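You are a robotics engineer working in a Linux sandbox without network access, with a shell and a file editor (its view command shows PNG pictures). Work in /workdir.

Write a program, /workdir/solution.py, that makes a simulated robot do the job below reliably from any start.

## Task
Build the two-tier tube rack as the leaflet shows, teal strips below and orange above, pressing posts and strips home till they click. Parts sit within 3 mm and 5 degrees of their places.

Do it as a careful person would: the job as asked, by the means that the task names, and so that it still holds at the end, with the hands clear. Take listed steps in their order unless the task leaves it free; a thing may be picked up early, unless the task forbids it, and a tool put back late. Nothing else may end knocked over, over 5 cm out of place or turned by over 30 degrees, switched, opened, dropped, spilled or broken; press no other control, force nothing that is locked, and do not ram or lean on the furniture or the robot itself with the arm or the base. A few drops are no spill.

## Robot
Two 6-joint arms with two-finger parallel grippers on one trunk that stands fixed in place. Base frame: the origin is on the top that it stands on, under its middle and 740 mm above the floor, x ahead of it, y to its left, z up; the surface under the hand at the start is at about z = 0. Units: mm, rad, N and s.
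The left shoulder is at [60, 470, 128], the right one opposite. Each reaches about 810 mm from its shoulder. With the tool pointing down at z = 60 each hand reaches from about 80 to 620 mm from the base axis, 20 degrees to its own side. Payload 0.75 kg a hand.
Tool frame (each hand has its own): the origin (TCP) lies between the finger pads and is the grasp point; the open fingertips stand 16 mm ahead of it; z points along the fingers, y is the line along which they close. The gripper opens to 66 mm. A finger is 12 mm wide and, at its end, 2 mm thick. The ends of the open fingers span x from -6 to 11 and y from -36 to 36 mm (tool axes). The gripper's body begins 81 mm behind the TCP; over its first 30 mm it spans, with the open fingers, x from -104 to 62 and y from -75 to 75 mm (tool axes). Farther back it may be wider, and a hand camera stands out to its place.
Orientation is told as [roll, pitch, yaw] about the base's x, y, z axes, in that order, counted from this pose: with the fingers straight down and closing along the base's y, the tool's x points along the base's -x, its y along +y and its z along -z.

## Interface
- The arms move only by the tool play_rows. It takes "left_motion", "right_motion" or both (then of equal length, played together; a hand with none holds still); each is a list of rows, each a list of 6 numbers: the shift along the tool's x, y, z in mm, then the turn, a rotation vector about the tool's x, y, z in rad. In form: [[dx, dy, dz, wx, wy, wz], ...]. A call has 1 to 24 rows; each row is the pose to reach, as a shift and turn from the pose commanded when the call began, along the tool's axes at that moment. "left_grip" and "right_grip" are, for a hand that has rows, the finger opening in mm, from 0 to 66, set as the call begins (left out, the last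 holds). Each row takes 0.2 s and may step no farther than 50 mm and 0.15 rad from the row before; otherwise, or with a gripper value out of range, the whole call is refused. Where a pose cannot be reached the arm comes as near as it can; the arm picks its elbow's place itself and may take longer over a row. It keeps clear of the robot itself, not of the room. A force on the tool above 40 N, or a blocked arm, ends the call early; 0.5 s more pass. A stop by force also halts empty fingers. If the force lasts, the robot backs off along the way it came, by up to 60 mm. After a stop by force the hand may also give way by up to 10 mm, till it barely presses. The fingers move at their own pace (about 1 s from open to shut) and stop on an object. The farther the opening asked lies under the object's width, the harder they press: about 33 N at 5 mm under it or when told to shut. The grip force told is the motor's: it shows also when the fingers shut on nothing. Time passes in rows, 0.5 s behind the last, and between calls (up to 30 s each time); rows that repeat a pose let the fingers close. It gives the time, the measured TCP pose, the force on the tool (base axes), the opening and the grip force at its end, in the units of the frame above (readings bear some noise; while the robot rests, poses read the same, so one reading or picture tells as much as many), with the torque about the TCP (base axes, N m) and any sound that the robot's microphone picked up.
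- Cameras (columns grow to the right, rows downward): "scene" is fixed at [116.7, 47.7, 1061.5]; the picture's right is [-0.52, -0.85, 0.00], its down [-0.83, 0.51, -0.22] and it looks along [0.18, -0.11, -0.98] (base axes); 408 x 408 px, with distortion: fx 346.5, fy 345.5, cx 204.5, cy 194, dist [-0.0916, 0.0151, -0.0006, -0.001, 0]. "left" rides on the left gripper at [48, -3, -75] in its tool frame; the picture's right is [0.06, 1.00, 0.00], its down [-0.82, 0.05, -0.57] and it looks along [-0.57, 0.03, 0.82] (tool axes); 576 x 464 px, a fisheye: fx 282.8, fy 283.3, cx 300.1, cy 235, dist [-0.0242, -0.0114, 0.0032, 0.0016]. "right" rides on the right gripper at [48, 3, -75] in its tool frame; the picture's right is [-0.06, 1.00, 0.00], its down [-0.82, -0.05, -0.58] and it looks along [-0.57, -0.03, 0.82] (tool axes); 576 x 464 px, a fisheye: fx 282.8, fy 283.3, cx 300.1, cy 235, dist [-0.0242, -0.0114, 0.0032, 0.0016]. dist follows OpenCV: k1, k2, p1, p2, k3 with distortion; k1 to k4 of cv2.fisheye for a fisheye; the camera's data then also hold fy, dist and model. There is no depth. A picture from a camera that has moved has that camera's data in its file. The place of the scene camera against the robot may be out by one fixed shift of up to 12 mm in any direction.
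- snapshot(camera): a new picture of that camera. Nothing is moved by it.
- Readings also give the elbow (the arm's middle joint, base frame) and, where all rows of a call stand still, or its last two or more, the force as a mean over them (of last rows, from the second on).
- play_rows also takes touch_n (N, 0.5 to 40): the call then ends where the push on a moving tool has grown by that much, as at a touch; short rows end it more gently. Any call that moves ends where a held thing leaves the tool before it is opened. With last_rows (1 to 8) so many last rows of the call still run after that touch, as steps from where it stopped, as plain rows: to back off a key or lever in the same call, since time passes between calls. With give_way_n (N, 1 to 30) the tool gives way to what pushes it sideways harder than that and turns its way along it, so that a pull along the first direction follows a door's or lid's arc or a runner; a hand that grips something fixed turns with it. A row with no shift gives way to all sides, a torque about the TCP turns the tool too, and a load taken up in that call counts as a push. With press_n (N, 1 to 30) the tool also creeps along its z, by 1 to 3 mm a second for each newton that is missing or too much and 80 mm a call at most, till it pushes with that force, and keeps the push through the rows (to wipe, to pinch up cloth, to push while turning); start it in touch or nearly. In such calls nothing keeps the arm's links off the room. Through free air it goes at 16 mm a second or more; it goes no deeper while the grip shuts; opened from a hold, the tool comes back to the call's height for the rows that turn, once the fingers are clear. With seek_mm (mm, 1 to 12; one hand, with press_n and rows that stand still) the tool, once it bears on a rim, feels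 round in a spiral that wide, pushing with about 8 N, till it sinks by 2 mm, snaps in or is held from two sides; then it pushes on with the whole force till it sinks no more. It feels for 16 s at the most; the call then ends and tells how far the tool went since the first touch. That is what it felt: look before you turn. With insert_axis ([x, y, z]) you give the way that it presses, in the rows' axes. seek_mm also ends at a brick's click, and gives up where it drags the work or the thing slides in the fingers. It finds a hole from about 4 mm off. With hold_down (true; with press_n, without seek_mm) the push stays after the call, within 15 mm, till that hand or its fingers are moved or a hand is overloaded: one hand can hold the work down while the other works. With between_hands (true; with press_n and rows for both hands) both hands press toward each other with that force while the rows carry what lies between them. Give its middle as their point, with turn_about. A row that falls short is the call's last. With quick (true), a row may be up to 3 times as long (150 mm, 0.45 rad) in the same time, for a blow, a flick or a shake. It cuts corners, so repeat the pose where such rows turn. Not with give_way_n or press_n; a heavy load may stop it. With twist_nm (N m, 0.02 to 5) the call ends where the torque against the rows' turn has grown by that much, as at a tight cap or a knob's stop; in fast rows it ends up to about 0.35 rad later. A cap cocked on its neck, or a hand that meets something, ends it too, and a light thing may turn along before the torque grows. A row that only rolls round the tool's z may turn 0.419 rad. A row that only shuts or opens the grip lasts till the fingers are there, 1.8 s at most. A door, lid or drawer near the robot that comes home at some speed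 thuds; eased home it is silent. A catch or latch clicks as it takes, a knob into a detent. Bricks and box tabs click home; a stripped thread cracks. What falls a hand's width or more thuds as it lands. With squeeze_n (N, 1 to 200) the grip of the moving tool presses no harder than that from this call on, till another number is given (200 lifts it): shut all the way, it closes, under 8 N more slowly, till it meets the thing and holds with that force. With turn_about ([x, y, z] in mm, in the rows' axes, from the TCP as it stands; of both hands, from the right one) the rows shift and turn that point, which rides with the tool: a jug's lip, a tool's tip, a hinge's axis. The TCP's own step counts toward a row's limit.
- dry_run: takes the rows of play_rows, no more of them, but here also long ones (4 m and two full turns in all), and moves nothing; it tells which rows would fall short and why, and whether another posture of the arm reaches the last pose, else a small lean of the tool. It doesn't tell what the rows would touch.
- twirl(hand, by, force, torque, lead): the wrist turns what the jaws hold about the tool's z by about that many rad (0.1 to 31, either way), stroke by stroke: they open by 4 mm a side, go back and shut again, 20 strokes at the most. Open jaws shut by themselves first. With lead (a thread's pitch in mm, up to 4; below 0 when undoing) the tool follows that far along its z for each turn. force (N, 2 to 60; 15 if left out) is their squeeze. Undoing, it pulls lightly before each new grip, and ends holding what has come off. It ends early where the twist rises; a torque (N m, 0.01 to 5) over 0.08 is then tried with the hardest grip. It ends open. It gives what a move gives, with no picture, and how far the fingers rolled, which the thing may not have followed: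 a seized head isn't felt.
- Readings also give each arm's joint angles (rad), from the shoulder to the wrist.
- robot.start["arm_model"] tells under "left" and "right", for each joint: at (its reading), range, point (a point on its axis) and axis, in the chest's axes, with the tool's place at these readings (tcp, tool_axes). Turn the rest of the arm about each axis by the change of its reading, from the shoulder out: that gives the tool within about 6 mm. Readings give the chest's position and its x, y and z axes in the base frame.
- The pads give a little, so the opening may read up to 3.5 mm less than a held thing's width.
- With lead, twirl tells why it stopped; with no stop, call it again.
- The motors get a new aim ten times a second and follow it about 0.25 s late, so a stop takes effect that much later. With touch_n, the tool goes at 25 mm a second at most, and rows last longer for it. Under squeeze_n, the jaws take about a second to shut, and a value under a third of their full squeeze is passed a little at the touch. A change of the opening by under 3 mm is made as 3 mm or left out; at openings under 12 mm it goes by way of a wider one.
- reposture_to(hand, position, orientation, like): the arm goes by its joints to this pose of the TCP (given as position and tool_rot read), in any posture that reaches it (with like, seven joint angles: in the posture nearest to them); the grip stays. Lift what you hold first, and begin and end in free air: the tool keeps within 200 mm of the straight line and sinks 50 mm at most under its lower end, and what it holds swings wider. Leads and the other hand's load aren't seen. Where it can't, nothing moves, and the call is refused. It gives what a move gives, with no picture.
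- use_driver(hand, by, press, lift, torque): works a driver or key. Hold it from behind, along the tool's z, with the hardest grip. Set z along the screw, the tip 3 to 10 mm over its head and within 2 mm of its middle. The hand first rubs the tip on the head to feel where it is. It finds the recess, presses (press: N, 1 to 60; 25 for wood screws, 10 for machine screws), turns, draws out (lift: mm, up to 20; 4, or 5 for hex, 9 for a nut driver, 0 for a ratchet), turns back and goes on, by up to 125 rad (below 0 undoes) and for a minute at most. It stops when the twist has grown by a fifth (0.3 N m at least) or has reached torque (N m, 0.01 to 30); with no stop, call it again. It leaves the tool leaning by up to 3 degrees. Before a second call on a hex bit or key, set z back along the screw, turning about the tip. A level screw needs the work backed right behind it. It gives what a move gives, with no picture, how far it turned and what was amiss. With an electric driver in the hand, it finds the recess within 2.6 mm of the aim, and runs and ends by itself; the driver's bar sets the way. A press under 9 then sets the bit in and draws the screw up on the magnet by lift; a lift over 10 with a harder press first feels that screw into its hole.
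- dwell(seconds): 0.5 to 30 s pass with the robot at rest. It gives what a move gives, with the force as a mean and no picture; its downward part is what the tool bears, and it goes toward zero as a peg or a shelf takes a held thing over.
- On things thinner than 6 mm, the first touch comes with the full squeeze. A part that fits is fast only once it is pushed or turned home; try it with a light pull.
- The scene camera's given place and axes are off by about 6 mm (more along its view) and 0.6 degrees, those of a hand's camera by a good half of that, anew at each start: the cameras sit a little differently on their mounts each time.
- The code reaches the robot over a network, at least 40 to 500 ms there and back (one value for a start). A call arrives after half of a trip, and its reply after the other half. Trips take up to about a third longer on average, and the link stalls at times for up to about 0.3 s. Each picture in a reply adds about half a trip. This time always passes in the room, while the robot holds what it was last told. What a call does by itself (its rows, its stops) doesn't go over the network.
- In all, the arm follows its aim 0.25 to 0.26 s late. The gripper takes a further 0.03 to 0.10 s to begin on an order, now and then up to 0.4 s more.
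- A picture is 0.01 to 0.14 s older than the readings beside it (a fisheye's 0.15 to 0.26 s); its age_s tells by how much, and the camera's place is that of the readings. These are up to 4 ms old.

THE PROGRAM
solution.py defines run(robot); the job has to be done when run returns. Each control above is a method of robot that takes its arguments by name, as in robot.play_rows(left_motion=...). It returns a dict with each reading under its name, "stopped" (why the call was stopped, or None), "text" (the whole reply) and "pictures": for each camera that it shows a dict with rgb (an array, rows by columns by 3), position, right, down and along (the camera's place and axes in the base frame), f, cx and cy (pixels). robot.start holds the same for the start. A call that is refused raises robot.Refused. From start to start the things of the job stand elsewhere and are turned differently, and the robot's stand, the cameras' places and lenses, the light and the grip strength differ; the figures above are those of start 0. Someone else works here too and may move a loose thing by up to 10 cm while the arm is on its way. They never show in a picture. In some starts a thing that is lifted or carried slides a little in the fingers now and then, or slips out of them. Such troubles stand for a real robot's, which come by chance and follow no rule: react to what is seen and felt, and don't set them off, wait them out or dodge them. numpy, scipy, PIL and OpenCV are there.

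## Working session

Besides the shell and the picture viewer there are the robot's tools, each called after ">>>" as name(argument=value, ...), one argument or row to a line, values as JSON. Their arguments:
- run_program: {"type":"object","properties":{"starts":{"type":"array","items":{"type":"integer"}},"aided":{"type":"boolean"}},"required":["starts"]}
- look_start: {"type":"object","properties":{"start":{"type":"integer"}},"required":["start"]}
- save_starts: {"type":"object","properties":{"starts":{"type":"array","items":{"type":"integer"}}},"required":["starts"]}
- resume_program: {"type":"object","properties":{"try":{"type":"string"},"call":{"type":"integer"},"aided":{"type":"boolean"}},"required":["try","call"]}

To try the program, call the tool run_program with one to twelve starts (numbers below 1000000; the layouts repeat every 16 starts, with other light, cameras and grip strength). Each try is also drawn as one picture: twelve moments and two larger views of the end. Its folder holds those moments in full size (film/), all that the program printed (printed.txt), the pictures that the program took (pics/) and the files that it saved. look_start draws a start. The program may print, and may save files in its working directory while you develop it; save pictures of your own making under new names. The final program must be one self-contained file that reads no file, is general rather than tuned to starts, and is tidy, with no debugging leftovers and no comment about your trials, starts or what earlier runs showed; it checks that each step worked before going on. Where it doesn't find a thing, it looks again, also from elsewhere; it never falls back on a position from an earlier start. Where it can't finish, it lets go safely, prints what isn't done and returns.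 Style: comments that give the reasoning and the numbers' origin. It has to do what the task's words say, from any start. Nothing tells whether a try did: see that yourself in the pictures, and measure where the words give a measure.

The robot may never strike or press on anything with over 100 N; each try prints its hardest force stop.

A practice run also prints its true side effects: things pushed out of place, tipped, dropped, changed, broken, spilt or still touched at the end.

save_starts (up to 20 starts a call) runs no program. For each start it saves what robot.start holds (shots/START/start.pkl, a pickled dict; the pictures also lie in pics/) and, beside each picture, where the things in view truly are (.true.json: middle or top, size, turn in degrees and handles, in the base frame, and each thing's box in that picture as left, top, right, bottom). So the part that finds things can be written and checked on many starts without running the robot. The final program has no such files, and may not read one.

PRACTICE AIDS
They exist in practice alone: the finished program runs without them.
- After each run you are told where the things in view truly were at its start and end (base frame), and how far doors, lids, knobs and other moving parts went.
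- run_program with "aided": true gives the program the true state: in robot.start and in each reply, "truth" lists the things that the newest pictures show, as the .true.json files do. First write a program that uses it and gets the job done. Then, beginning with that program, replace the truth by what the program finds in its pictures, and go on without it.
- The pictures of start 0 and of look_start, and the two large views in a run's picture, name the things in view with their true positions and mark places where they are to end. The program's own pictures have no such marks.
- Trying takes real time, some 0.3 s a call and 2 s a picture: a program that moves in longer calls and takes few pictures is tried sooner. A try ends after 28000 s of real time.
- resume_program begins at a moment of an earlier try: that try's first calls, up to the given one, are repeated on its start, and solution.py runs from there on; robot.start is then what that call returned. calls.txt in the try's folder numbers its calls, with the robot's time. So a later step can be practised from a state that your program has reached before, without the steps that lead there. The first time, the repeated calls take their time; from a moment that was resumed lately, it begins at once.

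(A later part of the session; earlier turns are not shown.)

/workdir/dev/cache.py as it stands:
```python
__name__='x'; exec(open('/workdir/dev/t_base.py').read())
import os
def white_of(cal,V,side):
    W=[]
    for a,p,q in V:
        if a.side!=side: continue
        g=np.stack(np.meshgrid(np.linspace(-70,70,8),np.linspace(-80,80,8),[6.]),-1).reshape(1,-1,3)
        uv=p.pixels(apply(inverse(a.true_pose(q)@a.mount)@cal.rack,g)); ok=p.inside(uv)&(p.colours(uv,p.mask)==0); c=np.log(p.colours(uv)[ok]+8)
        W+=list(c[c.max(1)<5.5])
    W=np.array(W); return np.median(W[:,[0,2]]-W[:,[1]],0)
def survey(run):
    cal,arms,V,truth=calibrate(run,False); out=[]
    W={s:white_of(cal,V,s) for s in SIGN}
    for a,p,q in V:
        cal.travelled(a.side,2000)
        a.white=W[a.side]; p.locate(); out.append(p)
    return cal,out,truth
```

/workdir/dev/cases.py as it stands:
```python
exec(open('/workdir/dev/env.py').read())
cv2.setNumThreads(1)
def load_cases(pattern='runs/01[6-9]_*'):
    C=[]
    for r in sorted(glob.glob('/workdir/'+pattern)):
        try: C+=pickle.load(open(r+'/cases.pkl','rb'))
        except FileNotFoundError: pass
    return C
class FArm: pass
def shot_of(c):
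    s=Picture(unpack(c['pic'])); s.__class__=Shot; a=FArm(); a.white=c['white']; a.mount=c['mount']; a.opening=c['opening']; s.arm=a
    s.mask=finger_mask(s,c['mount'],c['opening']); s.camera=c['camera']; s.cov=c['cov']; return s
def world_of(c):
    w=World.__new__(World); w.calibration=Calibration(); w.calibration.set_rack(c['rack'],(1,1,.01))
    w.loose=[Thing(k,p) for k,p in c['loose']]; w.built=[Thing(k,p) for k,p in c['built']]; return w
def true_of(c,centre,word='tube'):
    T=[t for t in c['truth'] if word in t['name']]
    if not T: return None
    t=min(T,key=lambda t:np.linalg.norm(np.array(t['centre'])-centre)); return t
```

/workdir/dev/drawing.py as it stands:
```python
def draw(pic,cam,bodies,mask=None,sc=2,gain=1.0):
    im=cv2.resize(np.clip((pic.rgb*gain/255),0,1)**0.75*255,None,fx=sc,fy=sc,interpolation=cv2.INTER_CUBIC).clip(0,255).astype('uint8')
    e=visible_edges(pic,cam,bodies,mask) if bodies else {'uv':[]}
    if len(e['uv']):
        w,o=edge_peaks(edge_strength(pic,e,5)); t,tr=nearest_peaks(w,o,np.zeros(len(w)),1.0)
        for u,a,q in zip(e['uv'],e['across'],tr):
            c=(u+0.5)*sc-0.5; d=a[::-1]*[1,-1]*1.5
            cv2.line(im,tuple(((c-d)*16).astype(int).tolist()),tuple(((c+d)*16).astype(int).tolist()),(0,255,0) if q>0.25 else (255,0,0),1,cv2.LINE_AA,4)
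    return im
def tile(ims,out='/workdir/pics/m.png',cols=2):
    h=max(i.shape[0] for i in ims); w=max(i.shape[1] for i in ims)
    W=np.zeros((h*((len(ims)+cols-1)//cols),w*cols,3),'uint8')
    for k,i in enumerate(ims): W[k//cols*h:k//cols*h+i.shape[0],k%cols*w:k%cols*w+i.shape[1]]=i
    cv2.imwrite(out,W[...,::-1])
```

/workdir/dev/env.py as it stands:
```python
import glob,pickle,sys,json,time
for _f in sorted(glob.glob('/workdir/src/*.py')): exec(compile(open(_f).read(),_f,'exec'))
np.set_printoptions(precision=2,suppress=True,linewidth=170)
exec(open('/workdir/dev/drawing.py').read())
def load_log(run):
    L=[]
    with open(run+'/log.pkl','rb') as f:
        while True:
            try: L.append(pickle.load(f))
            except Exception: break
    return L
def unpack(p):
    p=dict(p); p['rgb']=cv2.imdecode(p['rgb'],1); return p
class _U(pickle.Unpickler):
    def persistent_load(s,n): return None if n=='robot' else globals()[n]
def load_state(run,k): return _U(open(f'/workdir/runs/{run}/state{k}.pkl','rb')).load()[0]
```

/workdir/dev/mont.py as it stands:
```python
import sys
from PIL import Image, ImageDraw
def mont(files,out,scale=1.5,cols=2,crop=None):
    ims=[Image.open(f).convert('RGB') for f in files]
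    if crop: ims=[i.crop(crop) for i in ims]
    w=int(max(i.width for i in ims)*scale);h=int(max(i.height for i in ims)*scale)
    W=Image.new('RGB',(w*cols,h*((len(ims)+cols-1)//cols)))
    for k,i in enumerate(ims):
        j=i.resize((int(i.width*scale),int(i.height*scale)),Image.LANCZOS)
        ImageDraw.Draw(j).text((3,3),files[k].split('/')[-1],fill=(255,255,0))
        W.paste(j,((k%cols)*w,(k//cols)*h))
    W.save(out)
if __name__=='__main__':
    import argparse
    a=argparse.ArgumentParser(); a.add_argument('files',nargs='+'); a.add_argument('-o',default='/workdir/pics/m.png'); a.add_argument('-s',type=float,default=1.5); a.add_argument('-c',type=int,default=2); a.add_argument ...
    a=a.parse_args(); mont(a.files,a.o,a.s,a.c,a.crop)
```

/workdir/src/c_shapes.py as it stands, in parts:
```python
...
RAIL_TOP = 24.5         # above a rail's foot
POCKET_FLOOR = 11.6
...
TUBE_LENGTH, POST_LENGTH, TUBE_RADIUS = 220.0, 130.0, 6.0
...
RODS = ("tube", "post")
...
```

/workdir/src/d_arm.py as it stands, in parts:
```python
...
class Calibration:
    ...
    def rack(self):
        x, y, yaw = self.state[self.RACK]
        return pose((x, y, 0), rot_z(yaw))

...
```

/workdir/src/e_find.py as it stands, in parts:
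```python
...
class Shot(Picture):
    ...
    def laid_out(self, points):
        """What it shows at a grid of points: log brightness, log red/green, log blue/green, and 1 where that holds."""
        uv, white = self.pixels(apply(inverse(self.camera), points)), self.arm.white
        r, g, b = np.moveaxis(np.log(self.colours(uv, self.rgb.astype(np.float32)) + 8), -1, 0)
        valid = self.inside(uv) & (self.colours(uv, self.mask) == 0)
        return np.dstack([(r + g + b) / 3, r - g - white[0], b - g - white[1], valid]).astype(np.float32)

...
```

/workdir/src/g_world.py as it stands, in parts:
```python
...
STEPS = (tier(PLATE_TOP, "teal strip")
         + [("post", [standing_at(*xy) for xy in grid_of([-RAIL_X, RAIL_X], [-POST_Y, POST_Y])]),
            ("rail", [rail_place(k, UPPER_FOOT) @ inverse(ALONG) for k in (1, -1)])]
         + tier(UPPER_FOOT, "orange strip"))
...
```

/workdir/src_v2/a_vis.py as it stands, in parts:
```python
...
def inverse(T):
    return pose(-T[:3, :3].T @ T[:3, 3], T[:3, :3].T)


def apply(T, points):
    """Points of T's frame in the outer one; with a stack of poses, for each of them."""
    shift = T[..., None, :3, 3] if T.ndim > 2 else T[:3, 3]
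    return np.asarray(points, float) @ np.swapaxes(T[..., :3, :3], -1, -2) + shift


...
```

```bash
cd /workdir; cat src/f_plan.py
```

```text
# ---------------------------------------------------------------- keeping clear

def disc(radius):
    return cv2.getStructuringElement(cv2.MORPH_ELLIPSE, (2 * int(radius / CELL) + 1,) * 2)


def cells_of(points):
    return np.clip(np.rint((points[..., :2] - GROUND[0, 0]) / CELL).astype(int), 0, np.array(GROUND.shape[:2]) - 1)


def paint(heights, a, b, half):
    """Raises the heights within `half` of the line from a to b to that line."""
    a, b = np.asarray(a, float), np.asarray(b, float)
    low, high = cells_of(np.minimum(a, b) - half), cells_of(np.maximum(a, b) + half) + 1
    window = np.s_[low[0]:high[0], low[1]:high[1]]
    offset, along = GROUND[window] - a[:2], (b - a)[:2]
    share = np.clip(offset @ along / (along @ along + 1e-6), 0, 1)
    near = np.linalg.norm(offset - share[..., None] * along, axis=-1) <= half
    heights[window] = np.maximum(heights[window], near * (a[2] + share * (b[2] - a[2])))


def paint_thing(heights, kind, place):
    half = LENGTH[kind] / 2
    if abs(place[2, 0]) > 0.8:
        top = apply(place, np.sign(place[2, 0]) * half * X)
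        paint(heights, top, top, 7)
    elif kind in RODS:
        paint(heights, *apply(place, [(-half, 0, 0), (half, 0, 0)]) + 5 * Z, 5.5)
    else:
        low = (half - 9, 9.5, RAIL_TOP) if kind == "rail" else (half - 9, 9.5, 8.1)
        high = (PIN_Y, 3, 34) if kind == "rail" else (23, 5, 13.7)
        for x, width, top in (low, high):
            paint(heights, *apply(place, [(-x, 0, top), (x, 0, top)]), width)


def furniture(views):
    """The heights of walls, leaflet and the robot's own feet, and where wood (cradles, post block) stands."""
    bare, wood, seen = np.zeros((3,) + GROUND.shape[:2], np.float32)
    for view in views:
        _, red, blue, valid = np.moveaxis(cv2.blur(view.image, (5, 5)), -1, 0)
        valid = valid > 0.99
        bare[view.crop] += valid & ((red + blue < -0.06) & (red - blue < 0.2) | (red > 0.45))   # or an orange strip
        wood[view.crop] += valid & (red > 0.1) & (blue < -0.25) & (red < 0.45)
        seen[view.crop] += valid
    bare = cv2.morphologyEx((bare > 0.3 * seen).astype(np.uint8), cv2.MORPH_OPEN, disc(8))
    bare = cv2.morphologyEx(bare, cv2.MORPH_CLOSE, disc(16)) > 0
    wood = cv2.morphologyEx((wood > 0.45 * seen).astype(np.uint8), cv2.MORPH_OPEN, disc(6))
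    x, y = np.moveaxis(GROUND, -1, 0)
    # Where the green table ends ahead, a leaflet leans back; where it ends at a side, something tall stands.
    last_x = np.where(bare, x, 520).max(0, initial=520)
    heights = np.clip(1.6 * (x - last_x), 0, 300).astype(np.float32)
    heights[y < np.where(bare, y, -570).min(1, keepdims=True, initial=-570)] = 600
    heights[(y > 530) & (x > 250)] = 350
    paint(heights, (0, 0, 600), (-60, 0, 600), 50)      # the pole between the arms
    for side in SIGN:
        foot = shoulder_of(side) * [1, 1, 0]
        paint(heights, foot + 14 * Z, foot + 14 * Z, 108)
        paint(heights, foot + 85 * Z, foot + 85 * Z, 100)
        paint(heights, foot + 170 * Z, foot + 170 * Z - 60 * X, 62)
    return heights, cv2.morphologyEx(wood, cv2.MORPH_CLOSE, disc(10)) > 0


class Relief:
    """The heights of all that stands on the table, widened by 2, 8 and 20 mm. Going straight up is always free."""

    def __init__(self, heights):
        self.levels = [cv2.dilate(heights, disc(radius)) for radius in (2, 8, 20)]

    def depths(self, points):
        """For each set of points, how far its deepest one is under each of the three reliefs."""
        at = cells_of(points)
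        at = at[..., 0] * GROUND.shape[1] + at[..., 1]
        return [np.maximum(level.ravel()[at] - np.maximum(points[..., 2], 0), 0).max(-1) for level in self.levels]

    def cost(self, points):
        touch, close, near = self.depths(points)
        return (6 * np.minimum(touch / 2, 1) + 0.3 * np.minimum(touch, 60) + 2 * np.minimum(close / 8, 1)
                + np.minimum(near / 20, 1) + 0.8 * np.maximum(0.5 - points[..., 2].min(-1), 0))


def grid_of(*axes):
    return np.stack(np.meshgrid(*axes), -1).reshape(-1, len(axes))


def hand_points(opening):
    """Points on the hand, in tool axes, as one hand's camera shows the other. The fingers flare backward."""
    back = np.array([0, 4, 9, 16, 26, 38, 52, 66.0])[:, None]
    parts = [np.hstack([x + dx * back, k * (opening / 2 + y + dy * back), TIP - back])
             for k in (1, -1) for x, dx in ((-1.6, -0.41), (3.3, -0.05), (8.3, 0.31)) for y, dy in ((0, 0.1), (1.7, 0.42))]
    return np.concatenate(parts + [
        grid_of([-19, -6, 8, 21], np.linspace(-75, 75, 12), [-81]),     # the crossbar that the fingers slide on
        grid_of([-19, 21], np.linspace(-75, 75, 7), [-103]),
        grid_of([-36, 38], [-20, 0, 20], [-85, -135]),
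        grid_of([-104, -90, -76, -62], [-25, -8, 8, 25], [-107]),       # the housing opposite the camera
        grid_of([-110], [-25, 0, 25], [-130]),
        grid_of([48, 66], [-12, 0, 12], [-66, -88]),                    # the camera
        grid_of([-32, 0, 32], [-34, 34], [-160, -200])])


def arm_points(arm, tools, q, carried):
    """Points carried by the tool, with some under the forearm, for a stack of tool poses and their readings."""
    elbow = arm.shoulder + UPPER_ARM * pointing(q[:, 0], q[:, 1])
    along = pointing(q[:, 0], q[:, 1] + q[:, 2])
    forearm = elbow[:, None] + np.linspace(100, FOREARM, 7)[:, None] * along[:, None] - 42 * Z
    return np.concatenate([apply(tools, carried), forearm], 1)


def strain(arm, q):
    slack = arm.slack(q)
    return np.where(slack > 0, 3 * np.maximum(1 - slack / 0.2, 0) ** 2, np.inf)


def foot_room(arm, q, carried):
    """The robot keeps its hand, as the readings place it, out of a cylinder round the arm's foot (sized by dry runs)."""
    hands = Rotation.from_euler("ZY", np.c_[q[:, 0], q[:, 1] + q[:, 2]]) * Rotation.from_euler("ZYZ", q[:, 3:])
    wrists = UPPER_ARM * pointing(q[:, 0], q[:, 1]) + FOREARM * pointing(q[:, 0], q[:, 1] + q[:, 2])
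    x, y, z = np.moveaxis(wrists[:, None] + (carried + HAND * Z) @ hands.inv().as_matrix(), -1, 0)
    return np.maximum(np.hypot(x, y) - 112, z + arm.shoulder[2] - 87).min(1)


def pose_costs(arm, tools, opening, relief, lift):
    """For tool poses that must be reached from `lift` above: a cost for lack of room and for joints near their ends."""
    q, hand = arm.joints(tools), hand_points(opening)
    cost = np.maximum(strain(arm, q), strain(arm, arm.joints(shifted(tools, lift * Z))))
    ok = np.isfinite(cost)
    if ok.any():
        cost[ok] += relief.cost(arm_points(arm, tools[ok], q[ok], hand))
    folded = ok & (q[:, 2] > 2)
    if folded.any():
        cost[folded] += 0.06 * np.maximum(18 - foot_room(arm, q[folded], hand), 0) ** 2
    return cost


# ---------------------------------------------------------------- choosing a grasp

# A strip's opening is less than its width, so the fingertips come to rest on its shoulders beside the rib.
OPENING = {"tube": 24, "post": 26, "teal strip": 16.5, "orange strip": 16.5, "rail": 33}
WIDTH = {"tube": 12, "post": 12, "teal strip": 11.2, "orange strip": 11.2, "rail": 19.9}
LIFT = 45.0     # straight up by this much frees a part from the block, the cradle or the rack


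def grasp(tilt, along, depth, height=0.0):
    """The tool in a part's axes: leaning by `tilt`, the fingers' middle line meets (along, 0, height) `depth` behind the tips."""
    R = rot_y(-tilt) @ DOWN
    return pose((along, 0, height) - R @ [3.3, 0, TIP - depth], R)


def grasps_for(kind):
    """Tool poses in the part's axes, and what speaks against each: leaning, holding off the middle, holding shallowly."""
    found = []
    if kind == "post":
        # Held near its top, leaning to the side on which the camera still looks down at the rack. At about
        # 29 degrees the camera would look along the post and not see its lower end.
        for lean, depth in grid_of(np.radians([-12, 0, 10, 18, 39, 46, 54, 62]), [2, 9]):
            found.append((grasp(np.pi / 2 - lean, 20 - POST_LENGTH / 2, depth), ((lean - 0.15) / 0.5) ** 2 + 4 * (depth < 5)))
    for tilt in np.radians([0, 10, -10, 20, -20, 30, -30, 40, -40] if kind != "post" else []):
        corner = 5 * abs(np.sin(tilt))      # a leaning fingertip's lower corner is this far under its middle
        if kind == "tube":
            for along, (under, shallow) in [(a, u) for a in (0, 20, -20, 40, -40, 65, -65) for u in ((9, 0), (5.2, 0.5), (3.8, 2))]:
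                found.append((grasp(tilt, along, (under - corner) / np.cos(tilt)), (tilt / 0.5) ** 2 + (along / 32) ** 2 + shallow))
        else:
            # A strip is held by its rib, the tips just over its shoulders; a rail by the solid part under its pockets.
            tips, places = (3.0, (0, 14, -14, 28, -28)) if kind == "rail" else (8.7, (0, 10, -10, 18, -18))
            for along in places:
                found.append((grasp(tilt, along, 0, tips + corner), (tilt / 0.4) ** 2 + (along / 14) ** 2))
    if kind == "rail":
        found += [(pose(rotation=rot_z(np.pi)) @ G, cost) for G, cost in found]
    return np.array([G for G, _ in found]), np.array([cost for _, cost in found])


def turns_for(kind):
    """The turns that leave a part as it is, and what speaks against holding it so."""
    ends = [np.eye(3)] if kind == "rail" else [np.eye(3), rot_z(np.pi)]
    rolls = {"tube": np.radians([0, 9, -9, 18, -18, 27, -27]), "post": np.arange(24) * np.pi / 12}.get(kind, [0.0])
    return (np.array([pose(rotation=rot_x(roll) @ end) for end in ends for roll in rolls]),
            np.array([(roll / 0.25) ** 2 * (kind == "tube") for _ in ends for roll in rolls]))


GRASPS = {kind: grasps_for(kind) for kind in PIECES}
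TURNS = {kind: turns_for(kind) for kind in PIECES}


def upright(kind, place):
    """A part's place; a lying rod's is rolled so that its z points up."""
    along = place[:3, 0]
    if kind not in RODS or abs(along[2]) > 0.8:
        return place
    across = unit(np.cross(Z, along))
    return pose(place[:3, 3], np.column_stack([along, across, np.cross(along, across)]))


def holds(arms, kind, place, relief):
    """For each arm, and each grasp of a part at this place, the best of the part's equal poses: (costs, poses)."""
    (turns, dislike), grasps = TURNS[kind], GRASPS[kind][0]
    places = upright(kind, place) @ turns
    tools = (places[None] @ grasps[:, None]).reshape(-1, 4, 4)
    costs = {arm: pose_costs(arm, tools, OPENING[kind], relief, LIFT).reshape(len(grasps), -1) + dislike for arm in arms}
    return {arm: (cost.min(1), places[cost.argmin(1)]) for arm, cost in costs.items()}


class Plan:
    """The best way to move a part, given the holds at both ends: the arm, the grasp, and the part's two poses."""

    def __init__(self, thing, starts, ends, seat=None):
        grasps, dislike = GRASPS[thing.kind]
        costs = {arm: starts[arm][0] + ends[arm][0] + dislike + thing.misses for arm in starts}
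        self.arm = min(costs, key=lambda arm: costs[arm].min())
        i = costs[self.arm].argmin()
        self.thing, self.ends, self.seat, self.cost = thing, ends, seat, costs[self.arm][i]
        self.grasp, self.source, self.target = grasps[i], starts[self.arm][1][i], ends[self.arm][1][i]


# ---------------------------------------------------------------- ways and viewpoints

def raised(arm, q, by):
    """Readings with the tool higher by so much; where the arm is too short for that, it draws the hand in."""
    T = shifted(arm.true_pose(q), by * Z)
    inward = unit((arm.shoulder - T[:3, 3]) * [1, 1, 0])
    readings = arm.joints(np.array([shifted(T, inward * d) for d in np.arange(0, 200, 4)]))
    return arm.off_wall(np.clip(readings[np.argmax(readings[:, 2] > JOINT_LOW[2])], JOINT_LOW, JOINT_HIGH))


def way_to(arm, goal, relief, carried):
    """Readings that lead up, across and down to the goal, no higher than is needed to stay well clear."""
    def swept(way):
        return arm_points(arm, np.array([arm.true_pose(q) for q in way]), np.array(way), carried)

    ends = arm.q, goal
    lows = swept(ends)[..., 2].min(1)
    # A longer way also keeps above any lying part (34 mm), for it may have been moved.
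    floor = 44 if np.linalg.norm(step_to(*map(arm.true_pose, ends))[:3]) > 120 else 14
    best = None
    for level in np.arange(min(lows), 330, 20):
        up, down = [[raised(arm, q, h) for h in np.linspace(0, level - low, int((level - low) / 30) + 2)]
                    if level > low else [q] for q, low in zip(ends, lows)]
        count = int(np.abs(up[-1] - down[-1]) @ [30, 30, 25, 10, 12, 8]) + 2
        points = swept([arm.off_wall(q) for q in np.linspace(up[-1], down[-1], count)])
        # Near a wall the ends themselves are within the margin; no height helps there.
        _, close, near = relief.depths(points - 14 * Z)
        risk = (close.max() + np.where(near < 150, near, 0).max() + max(floor - points[..., 2].min(), 0)
                + relief.depths(swept(up + down))[0].max())
        if best is None or risk < best[0] - 1:
            # The arm trails its command, so it is given a row's time to reach each corner.
            best = risk, up[1:] + up[1:][-1:] + arm.swing_way(up[-1], down[-1]) + down[1:][-1:] + down[-2::-1]
        if risk == 0:
            break
    return best[1]


def vantage(arm, points, near, relief, carried, opening, rng, distance, aim):
    """Readings close to `near` at which the camera shows most of the points; each call draws other candidates.

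    It is to look along `aim`, the more strictly the longer that is.
    """
    count = 3000
    turns = Rotation.from_rotvec(rng.normal(size=(count, 3)) * rng.uniform(0.02, 0.5, (count, 1))).as_matrix()
    tools = np.tile(np.eye(4), (count, 1, 1))
    tools[:, :3, :3] = turns @ arm.true_pose(near)[:3, :3]
    # The camera sees from 12 degrees on its own side of the tool's z to 25 on the other, and on between the fingers.
    sight = unit(np.column_stack([rng.uniform(-0.7, 0.1, count), rng.normal(0, 0.12, count), np.ones(count)]))
    ranges = distance * rng.uniform(0.8, 1.7, count)
    tools[:, :3, 3] = points.mean(0) - np.einsum("nij,nj->ni", tools[:, :3, :3], sight * ranges[:, None] + arm.mount[:3, 3])
    q = arm.joints(tools)
    ok = arm.slack(q) > 0.02
    if not ok.any():
        return None
    tools, q, ranges = tools[ok], q[ok], ranges[ok]
    cameras = tools @ arm.mount
    rays = points - cameras[:, None, :3, 3]
    uv = arm.lens.pixels(rays @ cameras[:, :3, :3])
    shown = arm.lens.inside(uv, 22) & (arm.lens.colours(uv, finger_mask(arm.lens, arm.mount, opening - 6)) == 0)
    cost = (14 * (1 - shown.mean(1)) + np.abs(q - near) @ [3, 2, 2, 2.5, 2.5, 1.5] + 2 * ranges / distance + 0.3 * strain(arm, q)
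            - unit(rays.mean(1)) @ aim + 5 * relief.cost(arm_points(arm, tools, q, carried) - 22 * Z))
    return q[cost.argmin()]
```

```bash
cd /workdir; cat dev/p1.py; python3 dev/mont.py runs/018_start6/fit0230_0.jpg runs/018_start6/film/*11*.png -s 0.8 -c 2 -o pics/m.png || ls runs/018_start6/film; ls shots | head -40 | tr '\n' ' '
```

```text
__name__='x'; exec(open('/workdir/dev/cache.py').read())
import copy
def job_of(run):
    f=f'/tmp/job_{run[-2:]}.pkl'
    j=Job.__new__(Job); cal,shots,truth=survey(run)
    j.calibration=cal; j.arms=sorted({s.arm for s in shots},key=lambda a:a.side); j.arms[1].wall=212 if int(run[-2:])%16 in (6,15) else 112; j.rng=np.random.default_rng(1); j.loose,j.built=[],[]; j.busy=j.lost=None
    if os.path.exists(f): j.fixed,j.wood,L=pickle.load(open(f,'rb')); j.loose=[Thing(k,p) for k,p in L]
    else:
        j.fixed,j.wood=furniture([PlanView(s,0) for s in shots]); j.loose=j.list_things(shots,list(PIECES)); pickle.dump((j.fixed,j.wood,[(t.kind,t.place) for t in j.loose]),open(f,'wb'))
    return j
def say(*a): pass
def simulate(j):
    out=[]
    for kind,seats in STEPS:
        seats=list(seats); o=[]
        while seats and j.stock(kind) and len(o)<8:
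            try: p=j.choose(kind,seats)
            except Failed: o.append('FAIL'); break
            j.loose.remove(p.thing)
            lean=np.degrees(np.arccos(-(p.target@p.grasp)[2,2]))
            o.append(f"{p.arm.side[0]}{p.cost:.0f}"+(f'/{lean:.0f}' if kind=='post' else '')+('R' if p.seat is None else ''))
            if p.seat is None: j.loose.append(Thing(kind,p.target))
            else: j.built.append(Thing(kind,p.seat)); seats=[s for s in seats if s is not p.seat]
        out.append(kind[:2]+':'+' '.join(o)+(' MISSING' if seats else ''))
    return ' | '.join(out)
if len(sys.argv)>1:
  for n in sys.argv[1:]:
    j=job_of('runs/009_start'+n); t=time.process_time(); print(int(n)%16,simulate(j),round(time.process_time()-t),flush=True)
0 1 10 11 12 13 14 15 2 3 4 5 6 7 8 9 
```

```bash
cd /workdir; cat src/d_arm.py
```

```text
# ---------------------------------------------------------------- the arms
# Six joints: waist, shoulder (from upright), elbow (from stretched), forearm roll, wrist pitch, wrist roll.
# Lengths and ranges come from the robot's arm model; the ranges are kept clear of the stops, of the
# stretched elbow and of the straight wrist, where small moves of the tool need large ones of the joints.

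UPPER_ARM, FOREARM, HAND = 305.9, 300.0, 199.8
ARM_KINK = 0.1974       # the upper arm is L-shaped: its chord leans this much at a reading of 0
JOINT_LOW = np.array([-2.2, -1.2, 0.36, -1.9, 0.25, -2.9])
JOINT_HIGH = np.array([2.2, 1.33, 2.6, 1.9, 2.08, 2.9])
COMMAND_LOW, COMMAND_HIGH = JOINT_LOW - [0.1, 0.1, 0.16, 0.1, 0.15, 0.1], JOINT_HIGH + 0.08
DOWN = np.diag([-1.0, 1.0, -1.0])       # the tool's axes at roll = pitch = yaw = 0
SIGN = {"left": 1, "right": -1}
SHOULDER, SINK_STEP = np.eye(6)[1], 0.0065


def shoulder_of(side):
    return np.array([60.0, 470.0 * SIGN[side], 128.0])


def chain(shoulder, q):
    """The elbow, the wrist, the joints' axes and the tool's pose."""
    waist = rot_z(q[0])
    upper, fore = waist @ rot_y(q[1]), waist @ rot_y(q[1] + q[2])
    hand = fore @ rot_z(q[3]) @ rot_y(q[4]) @ rot_z(q[5])
    elbow = shoulder + UPPER_ARM * upper[:, 2]
    wrist = elbow + FOREARM * fore[:, 2]
    axes = np.array([Z, waist[:, 1], waist[:, 1], fore[:, 2], (fore @ rot_z(q[3]))[:, 1], hand[:, 2]])
    return elbow, wrist, axes, pose(wrist + HAND * hand[:, 2], hand)


def tool_at(shoulder, q):
    return chain(shoulder, q)[3]


def jacobian(shoulder, q, point):
    """How a point carried by the tool shifts and how the tool turns with each joint, in base axes."""
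    elbow, wrist, axes, _ = chain(shoulder, q)
    return np.r_[np.cross(axes, point - np.array([shoulder, shoulder, elbow, wrist, wrist, wrist])).T, axes.T]


def joints_for(shoulder, T):
    """The elbow-up joint angles for a tool pose, or for many; out of reach, the elbow comes out stretched."""
    wrist = T[..., :3, 3] - HAND * T[..., :3, 2] - shoulder
    x, y, z = np.moveaxis(wrist, -1, 0)
    elbow = np.arccos(np.clip((x * x + y * y + z * z - UPPER_ARM ** 2 - FOREARM ** 2) / (2 * UPPER_ARM * FOREARM), -1, 1))
    waist = np.arctan2(y, x)
    lean = np.arctan2(np.hypot(x, y), z) - np.arctan2(FOREARM * np.sin(elbow), UPPER_ARM + FOREARM * np.cos(elbow))
    along, across = pointing(waist, lean + elbow), pointing(waist + np.pi / 2, np.pi / 2 + 0 * waist)
    M = np.stack([np.cross(across, along), across, along], -2) @ T[..., :3, :3]
    return np.stack([waist, lean, elbow, np.arctan2(M[..., 1, 2], M[..., 0, 2]), np.arccos(np.clip(M[..., 2, 2], -1, 1)),
                     np.arctan2(M[..., 2, 1], -M[..., 2, 0])], -1)


def pointing(azimuth, lean):
    return np.stack([np.cos(azimuth) * np.sin(lean), np.sin(azimuth) * np.sin(lean), np.cos(lean)], -1)


def between(A, B, share):
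    """A pose on the straight way from A to B."""
    return nudged(A, share * step_to(A, B))


class Calibration:
    """A Kalman filter for what the motors' readings leave out, and for where the rack stands.

    Each arm has six joint offsets, a fixed error at the tool, and a further one that drifts as the arm
    travels. Every picture of the rack measures the camera against the rack and so corrects them all.
    """

    OFFSETS = np.array([0.02, 0.025, 0.03, 0.04, 0.05, 0.05])       # "mostly 2 to 6 degrees" in all
    FIXED = np.array([1.5, 1.0, 1.5, 0.005, 0.005, 0.005])          # the camera mount's turn is about 0.3 degrees
    DRIFT = np.array([0.9, 0.9, 0.9, 0.003, 0.003, 0.003])          # what a fit of the above leaves over
    RACK = slice(36, 39)

    def __init__(self):
        self.state = np.zeros(39)
        self.cov = spread(*np.tile(np.r_[self.OFFSETS, self.FIXED, self.DRIFT], 2), 15, 15, 0.04)

    def part(self, side, index):
        first = 6 * index + (0 if side == "left" else 18)
        return slice(first, first + 6)

    def offsets(self, side):
        return self.state[self.part(side, 0)]

    def tool_error(self, side):
        return nudged(np.eye(4), self.state[self.part(side, 1)] + self.state[self.part(side, 2)])

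    @property
    def rack(self):
        x, y, yaw = self.state[self.RACK]
        return pose((x, y, 0), rot_z(yaw))

    def set_rack(self, place, sigmas):
        self.state[self.RACK] = place[0, 3], place[1, 3], np.arctan2(place[1, 0], place[0, 0])
        self.cov[self.RACK] = self.cov[:, self.RACK] = 0
        self.loosen_rack(sigmas)

    def loosen_rack(self, sigmas):
        self.cov[self.RACK, self.RACK] += spread(*sigmas)

    def travelled(self, side, distance):
        kept, drift = np.exp(-distance / 400), self.part(side, 2)
        self.state[drift] *= kept
        self.cov[drift] *= kept
        self.cov[:, drift] *= kept
        self.cov[drift, drift] += spread(*self.DRIFT) * (1 - kept ** 2)

    def sensitivity(self, arm, q, with_rack):
        """How the state moves the arm's camera, as a step along the camera's axes."""
        tool = arm.true_pose(q)
        camera = tool @ arm.mount
        back = np.kron(np.eye(2), camera[:3, :3].T)

        def carried_by(T):
            axes = T[:3, :3].T
            return back @ np.block([[axes.T, np.cross(axes, camera[:3, 3] - T[:3, 3]).T], [np.zeros((3, 3)), axes.T]])

        H = np.zeros((6, 39))
        H[:, self.part(arm.side, 0)] = back @ jacobian(arm.shoulder, q + self.offsets(arm.side), camera[:3, 3])
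        H[:, self.part(arm.side, 1)] = H[:, self.part(arm.side, 2)] = carried_by(tool)
        if with_rack:
            H[:, self.RACK] = -carried_by(pose(self.rack[:3, 3]))[:, [0, 1, 5]]
        return H

    def camera_cov(self, arm, q, with_rack):
        H = self.sensitivity(arm, q, with_rack)
        return H @ self.cov @ H.T + spread(0.15, 0.15, 0.15, 0.0007, 0.0007, 0.0007)    # the readings' noise

    def learn(self, arm, q, camera, cov):
        """Takes over a camera pose (against the rack) that was fitted with camera_cov as its prior."""
        prior = self.camera_cov(arm, q, True)
        gain = self.cov @ self.sensitivity(arm, q, True).T @ np.linalg.inv(prior)
        self.state = self.state + gain @ step_to(arm.true_pose(q) @ arm.mount, camera)
        self.cov = self.cov + gain @ (cov - prior) @ gain.T


class Setback(Exception):
    """Something went wrong that another attempt may put right."""


class Arm:
    """Moves one arm by its joint readings, making up for the joints' sag and friction.

    A joint comes to rest at command + sag - friction * direction; both are estimated from every move.
    """

    FRICTION = np.array([0.0045, 0.013, 0.012, 0.003, 0.003, 0.003])    # half the dead band seen at reversals
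    STIFFNESS = np.array([43e3, 265e3, 227e3, 100e3, 80e3, 10e3])        # N mm/rad: torque readings against lag

    def __init__(self, robot, side, calibration):
        self.robot, self.side, self.calibration = robot, side, calibration
        self.shoulder = shoulder_of(side)
        self.clicked = False
        self.wall = 110.0 if side == "right" else np.inf    # from the shoulder; the survey measures it
        self.note(robot.start)
        self.command, self.load = self.q.copy(), None       # the load's place is in tool axes
        self.direction, self.white = np.zeros(6), np.zeros(2)
        self.play = np.column_stack([[0, 0.012, 0.007, 0, 0, 0], self.FRICTION])
        self.play_cov = np.array([spread(0.006, 0.3 * f) for f in self.FRICTION])
        self.lens = Picture(robot.start["pictures"][side])
        self.mount = self.read_mount = inverse(self.read_pose(robot.start)) @ self.lens.place

    def read_pose(self, reply):
        return pose(reply[self.side + "_position"],
                    Rotation.from_euler("xyz", reply[self.side + "_tool_rot"]).as_matrix() @ DOWN)

    def note(self, reply):
        self.reply = reply
        # The pose and the joint angles are read with noise of their own, about 0.2 mm each: take the mean.
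        k, angles = -SIGN[self.side], np.array(reply[self.side + "_joint angles"])[[0, 1, 3, 4, 5, 6]]
        by_angles = angles * [k, 1, 1, k, 1, k] + [0, ARM_KINK, -ARM_KINK, 0, 0, 0]
        by_pose = joints_for(self.shoulder, self.read_pose(reply))
        self.q = (by_angles + by_pose) / 2 if np.abs(by_pose - by_angles).max() < 0.02 else by_angles
        self.opening = reply[self.side + "_grip_width"]
        self.force = np.array(reply[self.side + "_ft_force"], float)
        self.clicked |= "heard: snap" in reply.get("text", "")

    def true_pose(self, q=None):
        q = self.q if q is None else q
        return tool_at(self.shoulder, q + self.calibration.offsets(self.side)) @ self.calibration.tool_error(self.side)

    def joints(self, T):
        """The readings at which the tool truly has this pose."""
        flange = T @ inverse(self.calibration.tool_error(self.side))
        return joints_for(self.shoulder, flange) - self.calibration.offsets(self.side)

    def elbow_room(self, q):
        """A folded arm's upper link, 100 mm wide, sticks out backward: it nears the wall as the waist turns inward."""
        lean, inward = q[..., 1] - ARM_KINK, -SIGN[self.side] * q[..., 0]
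        return self.wall - (20 * np.cos(lean) - 300 * np.sin(lean)) * np.sin(inward) - 50 * np.abs(np.cos(inward))

    def off_wall(self, q):
        """The upper link brought forward till it is clear of the wall; the hand keeps its direction and rises."""
        while self.elbow_room(q) < 0 and q[1] < ARM_KINK:
            q = q + [0, 0.01, -0.01, 0, 0, 0]
        return q

    def slack(self, q):
        """How far the joints are from the nearest end of their ranges, or from the wall, in rad."""
        return np.minimum(np.minimum(q - JOINT_LOW, JOINT_HIGH - q).min(-1), self.elbow_room(q) / 100)

    def take_command(self):
        """Rows count from the commanded pose, which no reading tells; a move to a stated pose makes it known."""
        for rise in (0, 15, 40):        # it is refused close to the robot's own body
            self.command = np.clip(self.joints(shifted(self.true_pose(), rise * Z)) - self.play[:, 0], COMMAND_LOW, COMMAND_HIGH)
            T = tool_at(self.shoulder, self.command)
            try:
                return self.note(self.robot.reposture_to(
                    hand=self.side, position=T[:3, 3].tolist(), like=list(self.reply[self.side + "_joint angles"]),
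                    orientation=Rotation.from_matrix(T[:3, :3] @ DOWN).as_euler("xyz").tolist()))
            except self.robot.Refused:
                self.command = self.q - self.play[:, 0]

    def send(self, commands, grip=None, **options):
        """Plays commanded joint angles as rows, split where a row would be too long. False if they fell short."""
        way, last = [], self.command
        for q in np.clip(commands, COMMAND_LOW, COMMAND_HIGH):
            step = step_to(tool_at(self.shoulder, last), tool_at(self.shoulder, q))
            count = int(max(np.linalg.norm(step[:3]) / 46, np.linalg.norm(step[3:]) / 0.14)) + 1
            way += list(np.linspace(last, q, count + 1)[1:])
            last = q
        if grip is not None:
            options[self.side + "_grip"] = float(grip)
        for first in range(0, len(way), 24):
            chunk, start, before = way[first:first + 24], tool_at(self.shoulder, self.command), self.q
            options[self.side + "_motion"] = [step_to(start, tool_at(self.shoulder, q)).tolist() for q in chunk]
            self.note(self.robot.play_rows(**options))
            self.calibration.travelled(self.side, np.abs(self.q - before) @ [400, 500, 400, 150, 200, 150])
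            self.command = chunk[-1]
            if self.reply["stopped"]:
                self.command = self.q.copy()
                raise Setback(self.reply["stopped"])
            if self.load and self.opening < 5:
                raise Setback("the part has slipped out of the fingers")
            if "out of reach" in self.reply["text"]:
                self.take_command()
                return False
        return True

    def follow(self, targets, grip=None, hold=0, free=True, **options):
        """Leads the readings through the targets. A joint that hardly has to move is left to its friction."""
        commands, before, last = [], self.q, self.q
        for q in targets:
            self.direction = np.sign(q - last) * (np.abs(q - last) > 0.0008)
            last = np.where(self.direction != 0, q, last)
            commands.append(last - self.play[:, 0] + self.direction * self.play[:, 1])
        done = self.send(commands + commands[-1:] * hold, grip, **options)
        if done and free:
            self.learn_play(self.direction != 0, self.q - before)
        return done

    def learn_play(self, driven, moved):
        for j in np.flatnonzero(driven):
            # The sag goes with the posture. A joint that stuck shows only that its friction is at least the lag.
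            self.play_cov[j, 0, 0] += min(0.02 * np.abs(moved[[1, 2, j]]).sum(), 0.006) ** 2 + 0.0007 ** 2
            stuck = 0.0015 * (abs(moved[j]) < 0.0007)
            h = np.array([1, -self.direction[j]])
            gain = self.play_cov[j] @ h / (h @ self.play_cov[j] @ h + 0.0013 ** 2)
            self.play[j] += gain * (self.q[j] - self.command[j] - stuck * self.direction[j] - h @ self.play[j])
            self.play_cov[j] -= np.outer(gain, h @ self.play_cov[j])

    def swing_way(self, start, goal):
        """Readings from start to goal with all joints turning evenly, in as few rows as may be."""
        for count in range(1, 80):
            way = np.linspace(start, goal, count + 1)
            poses = [tool_at(self.shoulder, q) for q in way]
            steps = (step_to(a, b) for a, b in zip(poses, poses[1:]))
            if all(np.linalg.norm(s[:3]) < 42 and np.linalg.norm(s[3:]) < 0.13 for s in steps):
                break
        return [self.off_wall(q) for q in way[1:]]

    def line(self, T, pace=25.0, **options):
        """Straight to a true pose, by `pace` mm a row."""
        start = self.true_pose()
        step = step_to(start, T)
        count = int(max(np.linalg.norm(step[:3]), 300 * np.linalg.norm(step[3:])) / pace) + 1
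        return self.follow([self.joints(between(start, T, (i + 1) / count)) for i in range(count)], **options)

    def settle(self, T, points, tolerance, tries=5):
        """Corrects till the given points of the tool's frame are within tolerance (per base axis) of their aims."""
        for attempt in range(tries + 1):
            miss = apply(T, points) - apply(self.true_pose(), points)
            if np.linalg.norm(miss / tolerance, axis=1).max() < 1:
                return True
            if attempt == tries or not self.line(T, hold=1):
                return False

    def poised(self, q):
        """The command that leaves the joints at these readings, the shoulder just about to move down."""
        return q - self.play[:, 0] + SHOULDER * self.play[1, 1]

    def rates(self, point, q=None):
        """How a point (base axes) that the tool carries moves with each joint."""
        return jacobian(self.shoulder, (self.q if q is None else q) + self.calibration.offsets(self.side), point)[:3]

    def sink(self, point, most):
        """Lowers a point (base axes) till it meets something, by `most` mm at the most.

        The shoulder moves alone: were the other joints driven too, they would push the hand aside once it is
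        stopped. A step is about 3 mm, and a touch ends with a push of 3 to 8 N.
        """
        rest, drop = self.q, -self.rates(point)[2]
        for count in range(1, int(most / drop[1] / SINK_STEP) + 2):
            before = self.q
            self.send([self.poised(rest) + SHOULDER * SINK_STEP * count] * 2)
            say("        sink", round(drop @ (self.q - before), 1), round(drop[1] * SINK_STEP, 1), self.force[2])
            # The first step may be spent on taking up the friction.
            if count > 1 and drop @ (self.q - before) < 0.4 * drop[1] * SINK_STEP or self.clicked:
                return

    def press(self, rest, point, forces):
        """From the readings `rest`, pushes straight down at a point (base axes) with each force in turn, a row for each.

        The joints are springs: each is commanded past its reading by its share of the load, so the hand stays put.
        """
        self.send([self.poised(rest) - force * self.rates(point, rest)[2] / self.STIFFNESS for force in forces])

    def grip(self, opening, rows=1, **options):
        return self.send([self.command] * rows, opening, **options)

    def snapshot(self):
        return Shot(self.robot.snapshot(camera=self.side)["pictures"][self.side], self)

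    def find_fingers(self, picture):
        """The camera sits about 3 mm off its stated place; the fingers in its picture show by how much."""
        body = Body(fingers(self.opening), inverse(self.read_mount), spread(4, 4, 4, 0.005, 0.005, 0.005), carried=True)
        align(picture, np.eye(4), np.zeros((6, 6)), [body], searches=3)
        if body.support > 0.7:
            self.mount = inverse(body.place)
        return body.support > 0.7
```

```bash
cd /workdir; ls runs/018_start6/film | head -20 | tr '\n' ' '; python3 dev/mont.py runs/018_start6/fit0230_0.jpg $(ls runs/018_start6/film/*.png | sed -n 8p) -s 0.9 -c 2 -o pics/m.png; python3 - <<'E'
exec(open('/workdir/dev/env.py').read())
for r in (7,8,11,36,0,33,2,6):
    j=load_state(f'018_start{r}',0); print(r,j.arms[1].wall,[(t.kind[:2],t.place[:2,3].round().tolist(),int(np.degrees(np.arctan2(t.place[1,0],t.place[0,0])))) for t in j.loose if t.kind not in RODS])
E
```

```text
00_0s.png 01_24s.png 02_45s.png 03_73s.png 04_126s.png 05_159s.png 06_192s.png 07_240s.png 08_286s.png 09_356s.png 10_420s.png 11_513s.png 7 164.0 [('te', [619.0, 273.0], 98), ('te', [486.0, -519.0], 69), ('or', [526.0, -107.0], 82), ('or', [595.0, -388.0], 86), ('ra', [478.0, 203.0], -113), ('ra', [433.0, -313.0], -90)]
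8 166.0 [('te', [514.0, -86.0], 100), ('te', [490.0, -289.0], 86), ('or', [635.0, 259.0], 18), ('or', [519.0, -286.0], 78)]
11 118.0 [('te', [476.0, -277.0], 87), ('te', [506.0, 31.0], 79), ('or', [572.0, 329.0], 150), ('or', [577.0, -275.0], 151), ('ra', [107.0, 202.0], 68), ('ra', [429.0, -265.0], -90)]
36 114.0 [('te', [497.0, 240.0], 88), ('te', [461.0, -255.0], 97), ('or', [557.0, 221.0], 90), ('or', [540.0, -168.0], 75), ('ra', [431.0, 304.0], -88), ('ra', [546.0, -469.0], 123)]
0 112.0 [('te', [155.0, 6.0], 27), ('te', [376.0, -499.0], 166), ('or', [645.0, -302.0], 128), ('ra', [436.0, 226.0], -86), ('ra', [440.0, -257.0], -89)]
33 116.0 [('te', [486.0, 240.0], 81), ('te', [472.0, -225.0], 83), ('or', [581.0, -410.0], 101), ('or', [554.0, 221.0], 85), ('ra', [605.0, -280.0], -179), ('ra', [434.0, 279.0], -87)]
2 114.0 [('te', [471.0, 259.0], 94), ('te', [473.0, -236.0], 91), ('or', [533.0, 230.0], 90), ('or', [527.0, -227.0], 97), ('ra', [415.0, 266.0], -83), ('ra', [410.0, -251.0], -79)]
6 212.0 [('te', [487.0, 187.0], 84), ('te', [391.0, -639.0], 168), ('or', [586.0, 263.0], 78), ('or', [645.0, -428.0], 86), ('ra', [428.0, 212.0], -91), ('ra', [396.0, -385.0], -81)]
```

View /workdir/pics/m.png

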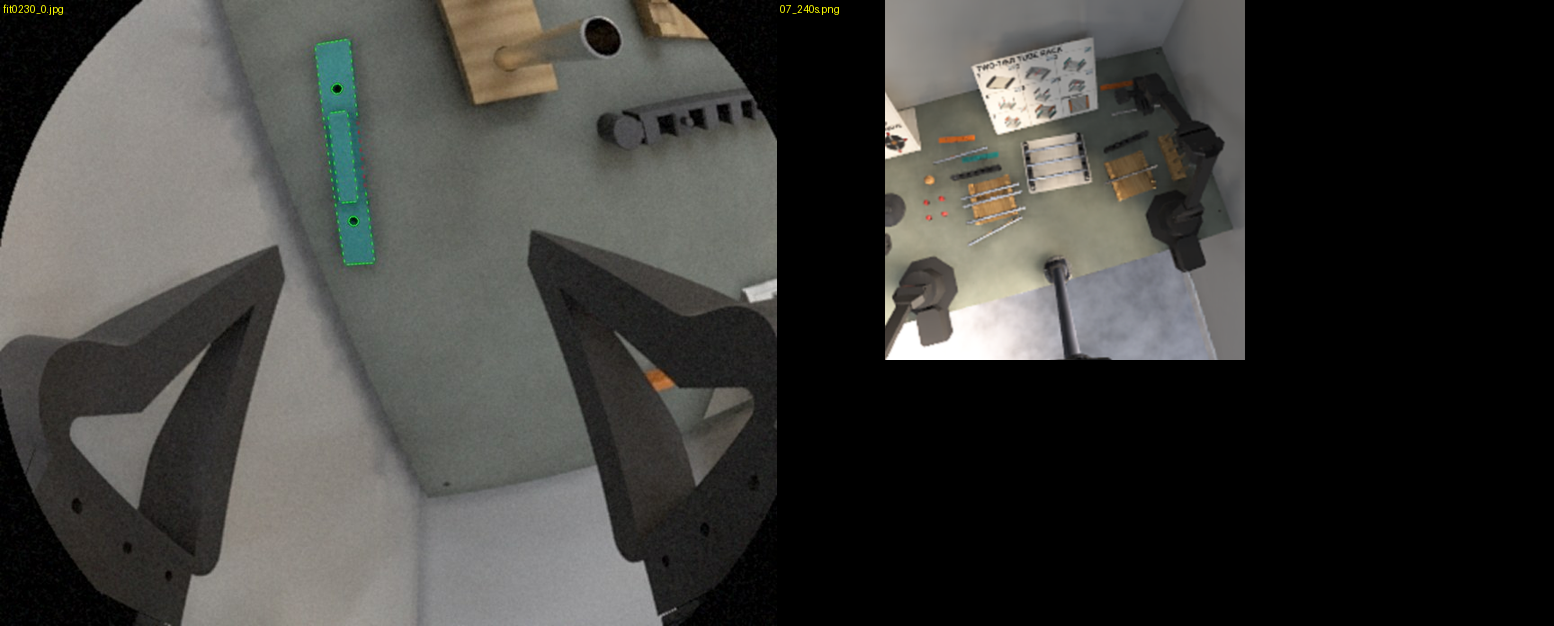

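```bash
cd /workdir; cat dev/replay.out | cut -c1-60 | grep start; cat > dev/v9.py <<'E'
exec(open('/workdir/dev/cases.py').read())
from PIL import Image
C=[c for c in load_cases() if c['what']=='rack' and c['ok'] and (c['kind']=='tube' or c['loaded']=='tube' and c['least']==50)]
def seat_look(shot, rack, seat, k):
    def light(x,y,dz):
        p=apply(rack@seat, np.stack(np.meshgrid(k*np.array(x,float),y,[dz]),-1)[:,:,0])
        im=shot.laid_out(p); return im[...,0], im[...,3].min()>0.99
    top=RAIL_TOP-POCKET_FLOOR-TUBE_RADIUS
    wall,a=light(np.arange(111,115.1,0.5),[-3,0,3],top)
    ribs,b=light([99,103,107],[-12,-9.5,9.5,12],top)
    tube,c=light([100,103,106],[-3,-1.5,0,1.5,3],5.5)
    return wall.min(1).max(), np.median(ribs,1).max(), np.median(ribs), np.median(tube.mean(0)), a and b and c
R=[]
for c in C:
    shot=shot_of(c); rack=c['rack']
    seats=[p for k,p in c['built'] if k=='tube']
    if c['kind']=='tube':
        q=inverse(rack)@c['place']; seats.append(min(STEPS[0][1]+STEPS[4][1],key=lambda s:np.linalg.norm(s[:3,3]-q[:3,3])))
    elif c['loaded']: continue
    z=seats[-1][2,3]; seats=[s for s in seats if s[2,3]==z]
    tb=[t for t in c['truth'] if 'rack base' in t['name']]
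    if not tb: continue
    tb=tb[0]; off=np.r_[rack[:2,3]-tb['centre'][:2],0]
    eye=apply(inverse(rack),shot.camera[:3,3])
    for s in seats:
        t=true_of(c,(rack@s)[:3,3]-off); d=np.array(t['centre'])+off-(rack@s)[:3,3]; bad=d[2]>3.5 or np.linalg.norm(d)>8
        for k in (1,-1):
            w,r,ref,tu,ok=seat_look(shot,rack,s,k)
            R.append((int(c['run'][1:3]),int(c['run'][9:]),c['n'],s[1,3],k,bad,ok,s is seats[-1],w-ref,r-ref,tu-ref,(110-k*eye[0])/(eye[2]-z)))
R=np.array(R); np.save('/tmp/seat.npy',R)
g=R[(R[:,5]==0)&(R[:,6]==1)]; print(len(R),len(g),'hidden of last',((R[:,6]==0)&(R[:,7]==1)).sum(),'of',(R[:,7]==1).sum())
for j,n in ((8,'wall'),(9,'rib'),(10,'tube'),(11,'slant')): print(n,np.percentile(g[:,j],[0,1,5,50,95,99,100]))
print(R[R[:,5]==1][:,[0,1,2,3,4,6,8,9,10,11]])
E
python3 dev/v9.py
```

```text
018_start7 233 920 921
018_start8 194 839 840
120 117 hidden of last 0 of 40
wall [-0.76 -0.74 -0.62 -0.29  0.01  0.06  0.06]
rib [0.   0.   0.01 0.05 0.12 0.17 0.34]
tube [0.45 0.47 0.55 0.75 0.96 1.04 1.06]
slant [-0.05 -0.04  0.04  0.61  1.36  1.62  1.67]
[]
```

```bash
cd /workdir; cat dev/dist.py | head -40; python3 - <<'E'
import glob,re,numpy as np
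for f in sorted(glob.glob('/workdir/runs/018_*/debug.txt')):
    L=open(f).read().split('\n'); bad=[];n=0
    for i,l in enumerate(L):
        w=l.split()
        if len(w)>4 and w[1]=='rack' and int(w[0])>60:
            n+=1
            if int(w[2])<20 or float(w[3])<0.45 or float(w[4])<0.3: bad.append(' '.join([w[0]]+w[2:5]))
    print(f[18:26],n,len(bad),bad[:8])
E
```

```text
# python3 dev/dist.py RUN... : slides in the hand, and things that moved while not held
exec(open('/workdir/dev/env.py').read())
import os
for run in sys.argv[1:]:
    run=os.path.basename(run); L=load_log('runs/'+run)
    ks=[k for k in range(7) if os.path.exists(f'runs/{run}/state{k}.pkl')]
    if not ks: continue
    job=load_state(run,min(ks[-1],2)); print('==',run,len(L))
    base=[t for t in L[0][2]['truth'] if 'base' in t['name']][0]
    off=np.r_[load_state(run,0).calibration.rack[:2,3]-base['centre'][:2],0]
    known=[(t['name'],np.array(t['centre']),t['yaw']) for t in L[0][2]['truth']]; rel={}; held={}
    for i,(n,kw,r) in enumerate(L):
        if 'left_position' not in r or not r.get('truth'): continue
        tools={}
        for arm in job.arms:
            arm.note(r); tools[arm.side]=arm.true_pose()
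            if 7<arm.opening<21 and r[arm.side+'_grip_force']>15:
                T=[t for t in r['truth'] if 'base' not in t['name']]
                def gap(t): return np.linalg.norm(apply(inverse(tools[arm.side]),t['centre']+off)-[3,0,10]-(Z@tools[arm.side][:3,:3])*(-45 if 'post' in t['name'] else 0))
                if not T: continue
                t=min(T,key=gap)
                if gap(t)>30: continue
                p=apply(inverse(tools[arm.side]),t['centre']+off)
                if arm.side in rel and rel[arm.side][2]==t['name']:
                    d=p-rel[arm.side][0]
                    if np.hypot(d[0],d[2])>3.8: print(' ',i,'slid',t['name'][-4:],d.round(),'down',(-tools[arm.side][2,:3]).round(1),'since',rel[arm.side][1],'dz',round(r[arm.side+'_position'][2]-L[rel[arm.side][1]][2][arm.side+'_position'][2]))
                rel[arm.side]=(p,i,t['name'])
            else: rel.pop(arm.side,None)
        for t in r['truth']:
            c=np.array(t['centre']); same=[k for k in known if k[0]==t['name']]
            near=min(np.linalg.norm(T[:3,3]-c-off) for T in tools.values())
            k=min(same,key=lambda k:np.linalg.norm(k[1]-c)) if same else None
            if k is None or np.linalg.norm(k[1]-c)>6:
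                if near>70 and k is not None and not (c[2]>20 and np.linalg.norm(c[:2]-base['centre'][:2])<150): print(' ',i,'new place',t['name'][-4:],c,'nearest known',k[1],'hand at',round(near))
                known.append((t['name'],c,t['yaw']))
start0/d 76 0 []
start11/ 115 0 []
start2/d 345 8 ['1144 129 0.49 0.25', '1163 129 0.5 0.29', '1168 128 0.51 0.28', '1174 125 0.51 0.27', '1194 127 0.5 0.28', '1199 130 0.48 0.29', '1224 127 0.5 0.29', '1233 127 0.52 0.29']
start33/ 138 0 []
start36/ 92 1 ['206 69 0.42 0.36']
start6/d 17 0 []
start7/d 96 1 ['260 16 0.88 0.47']
start8/d 77 0 []
```

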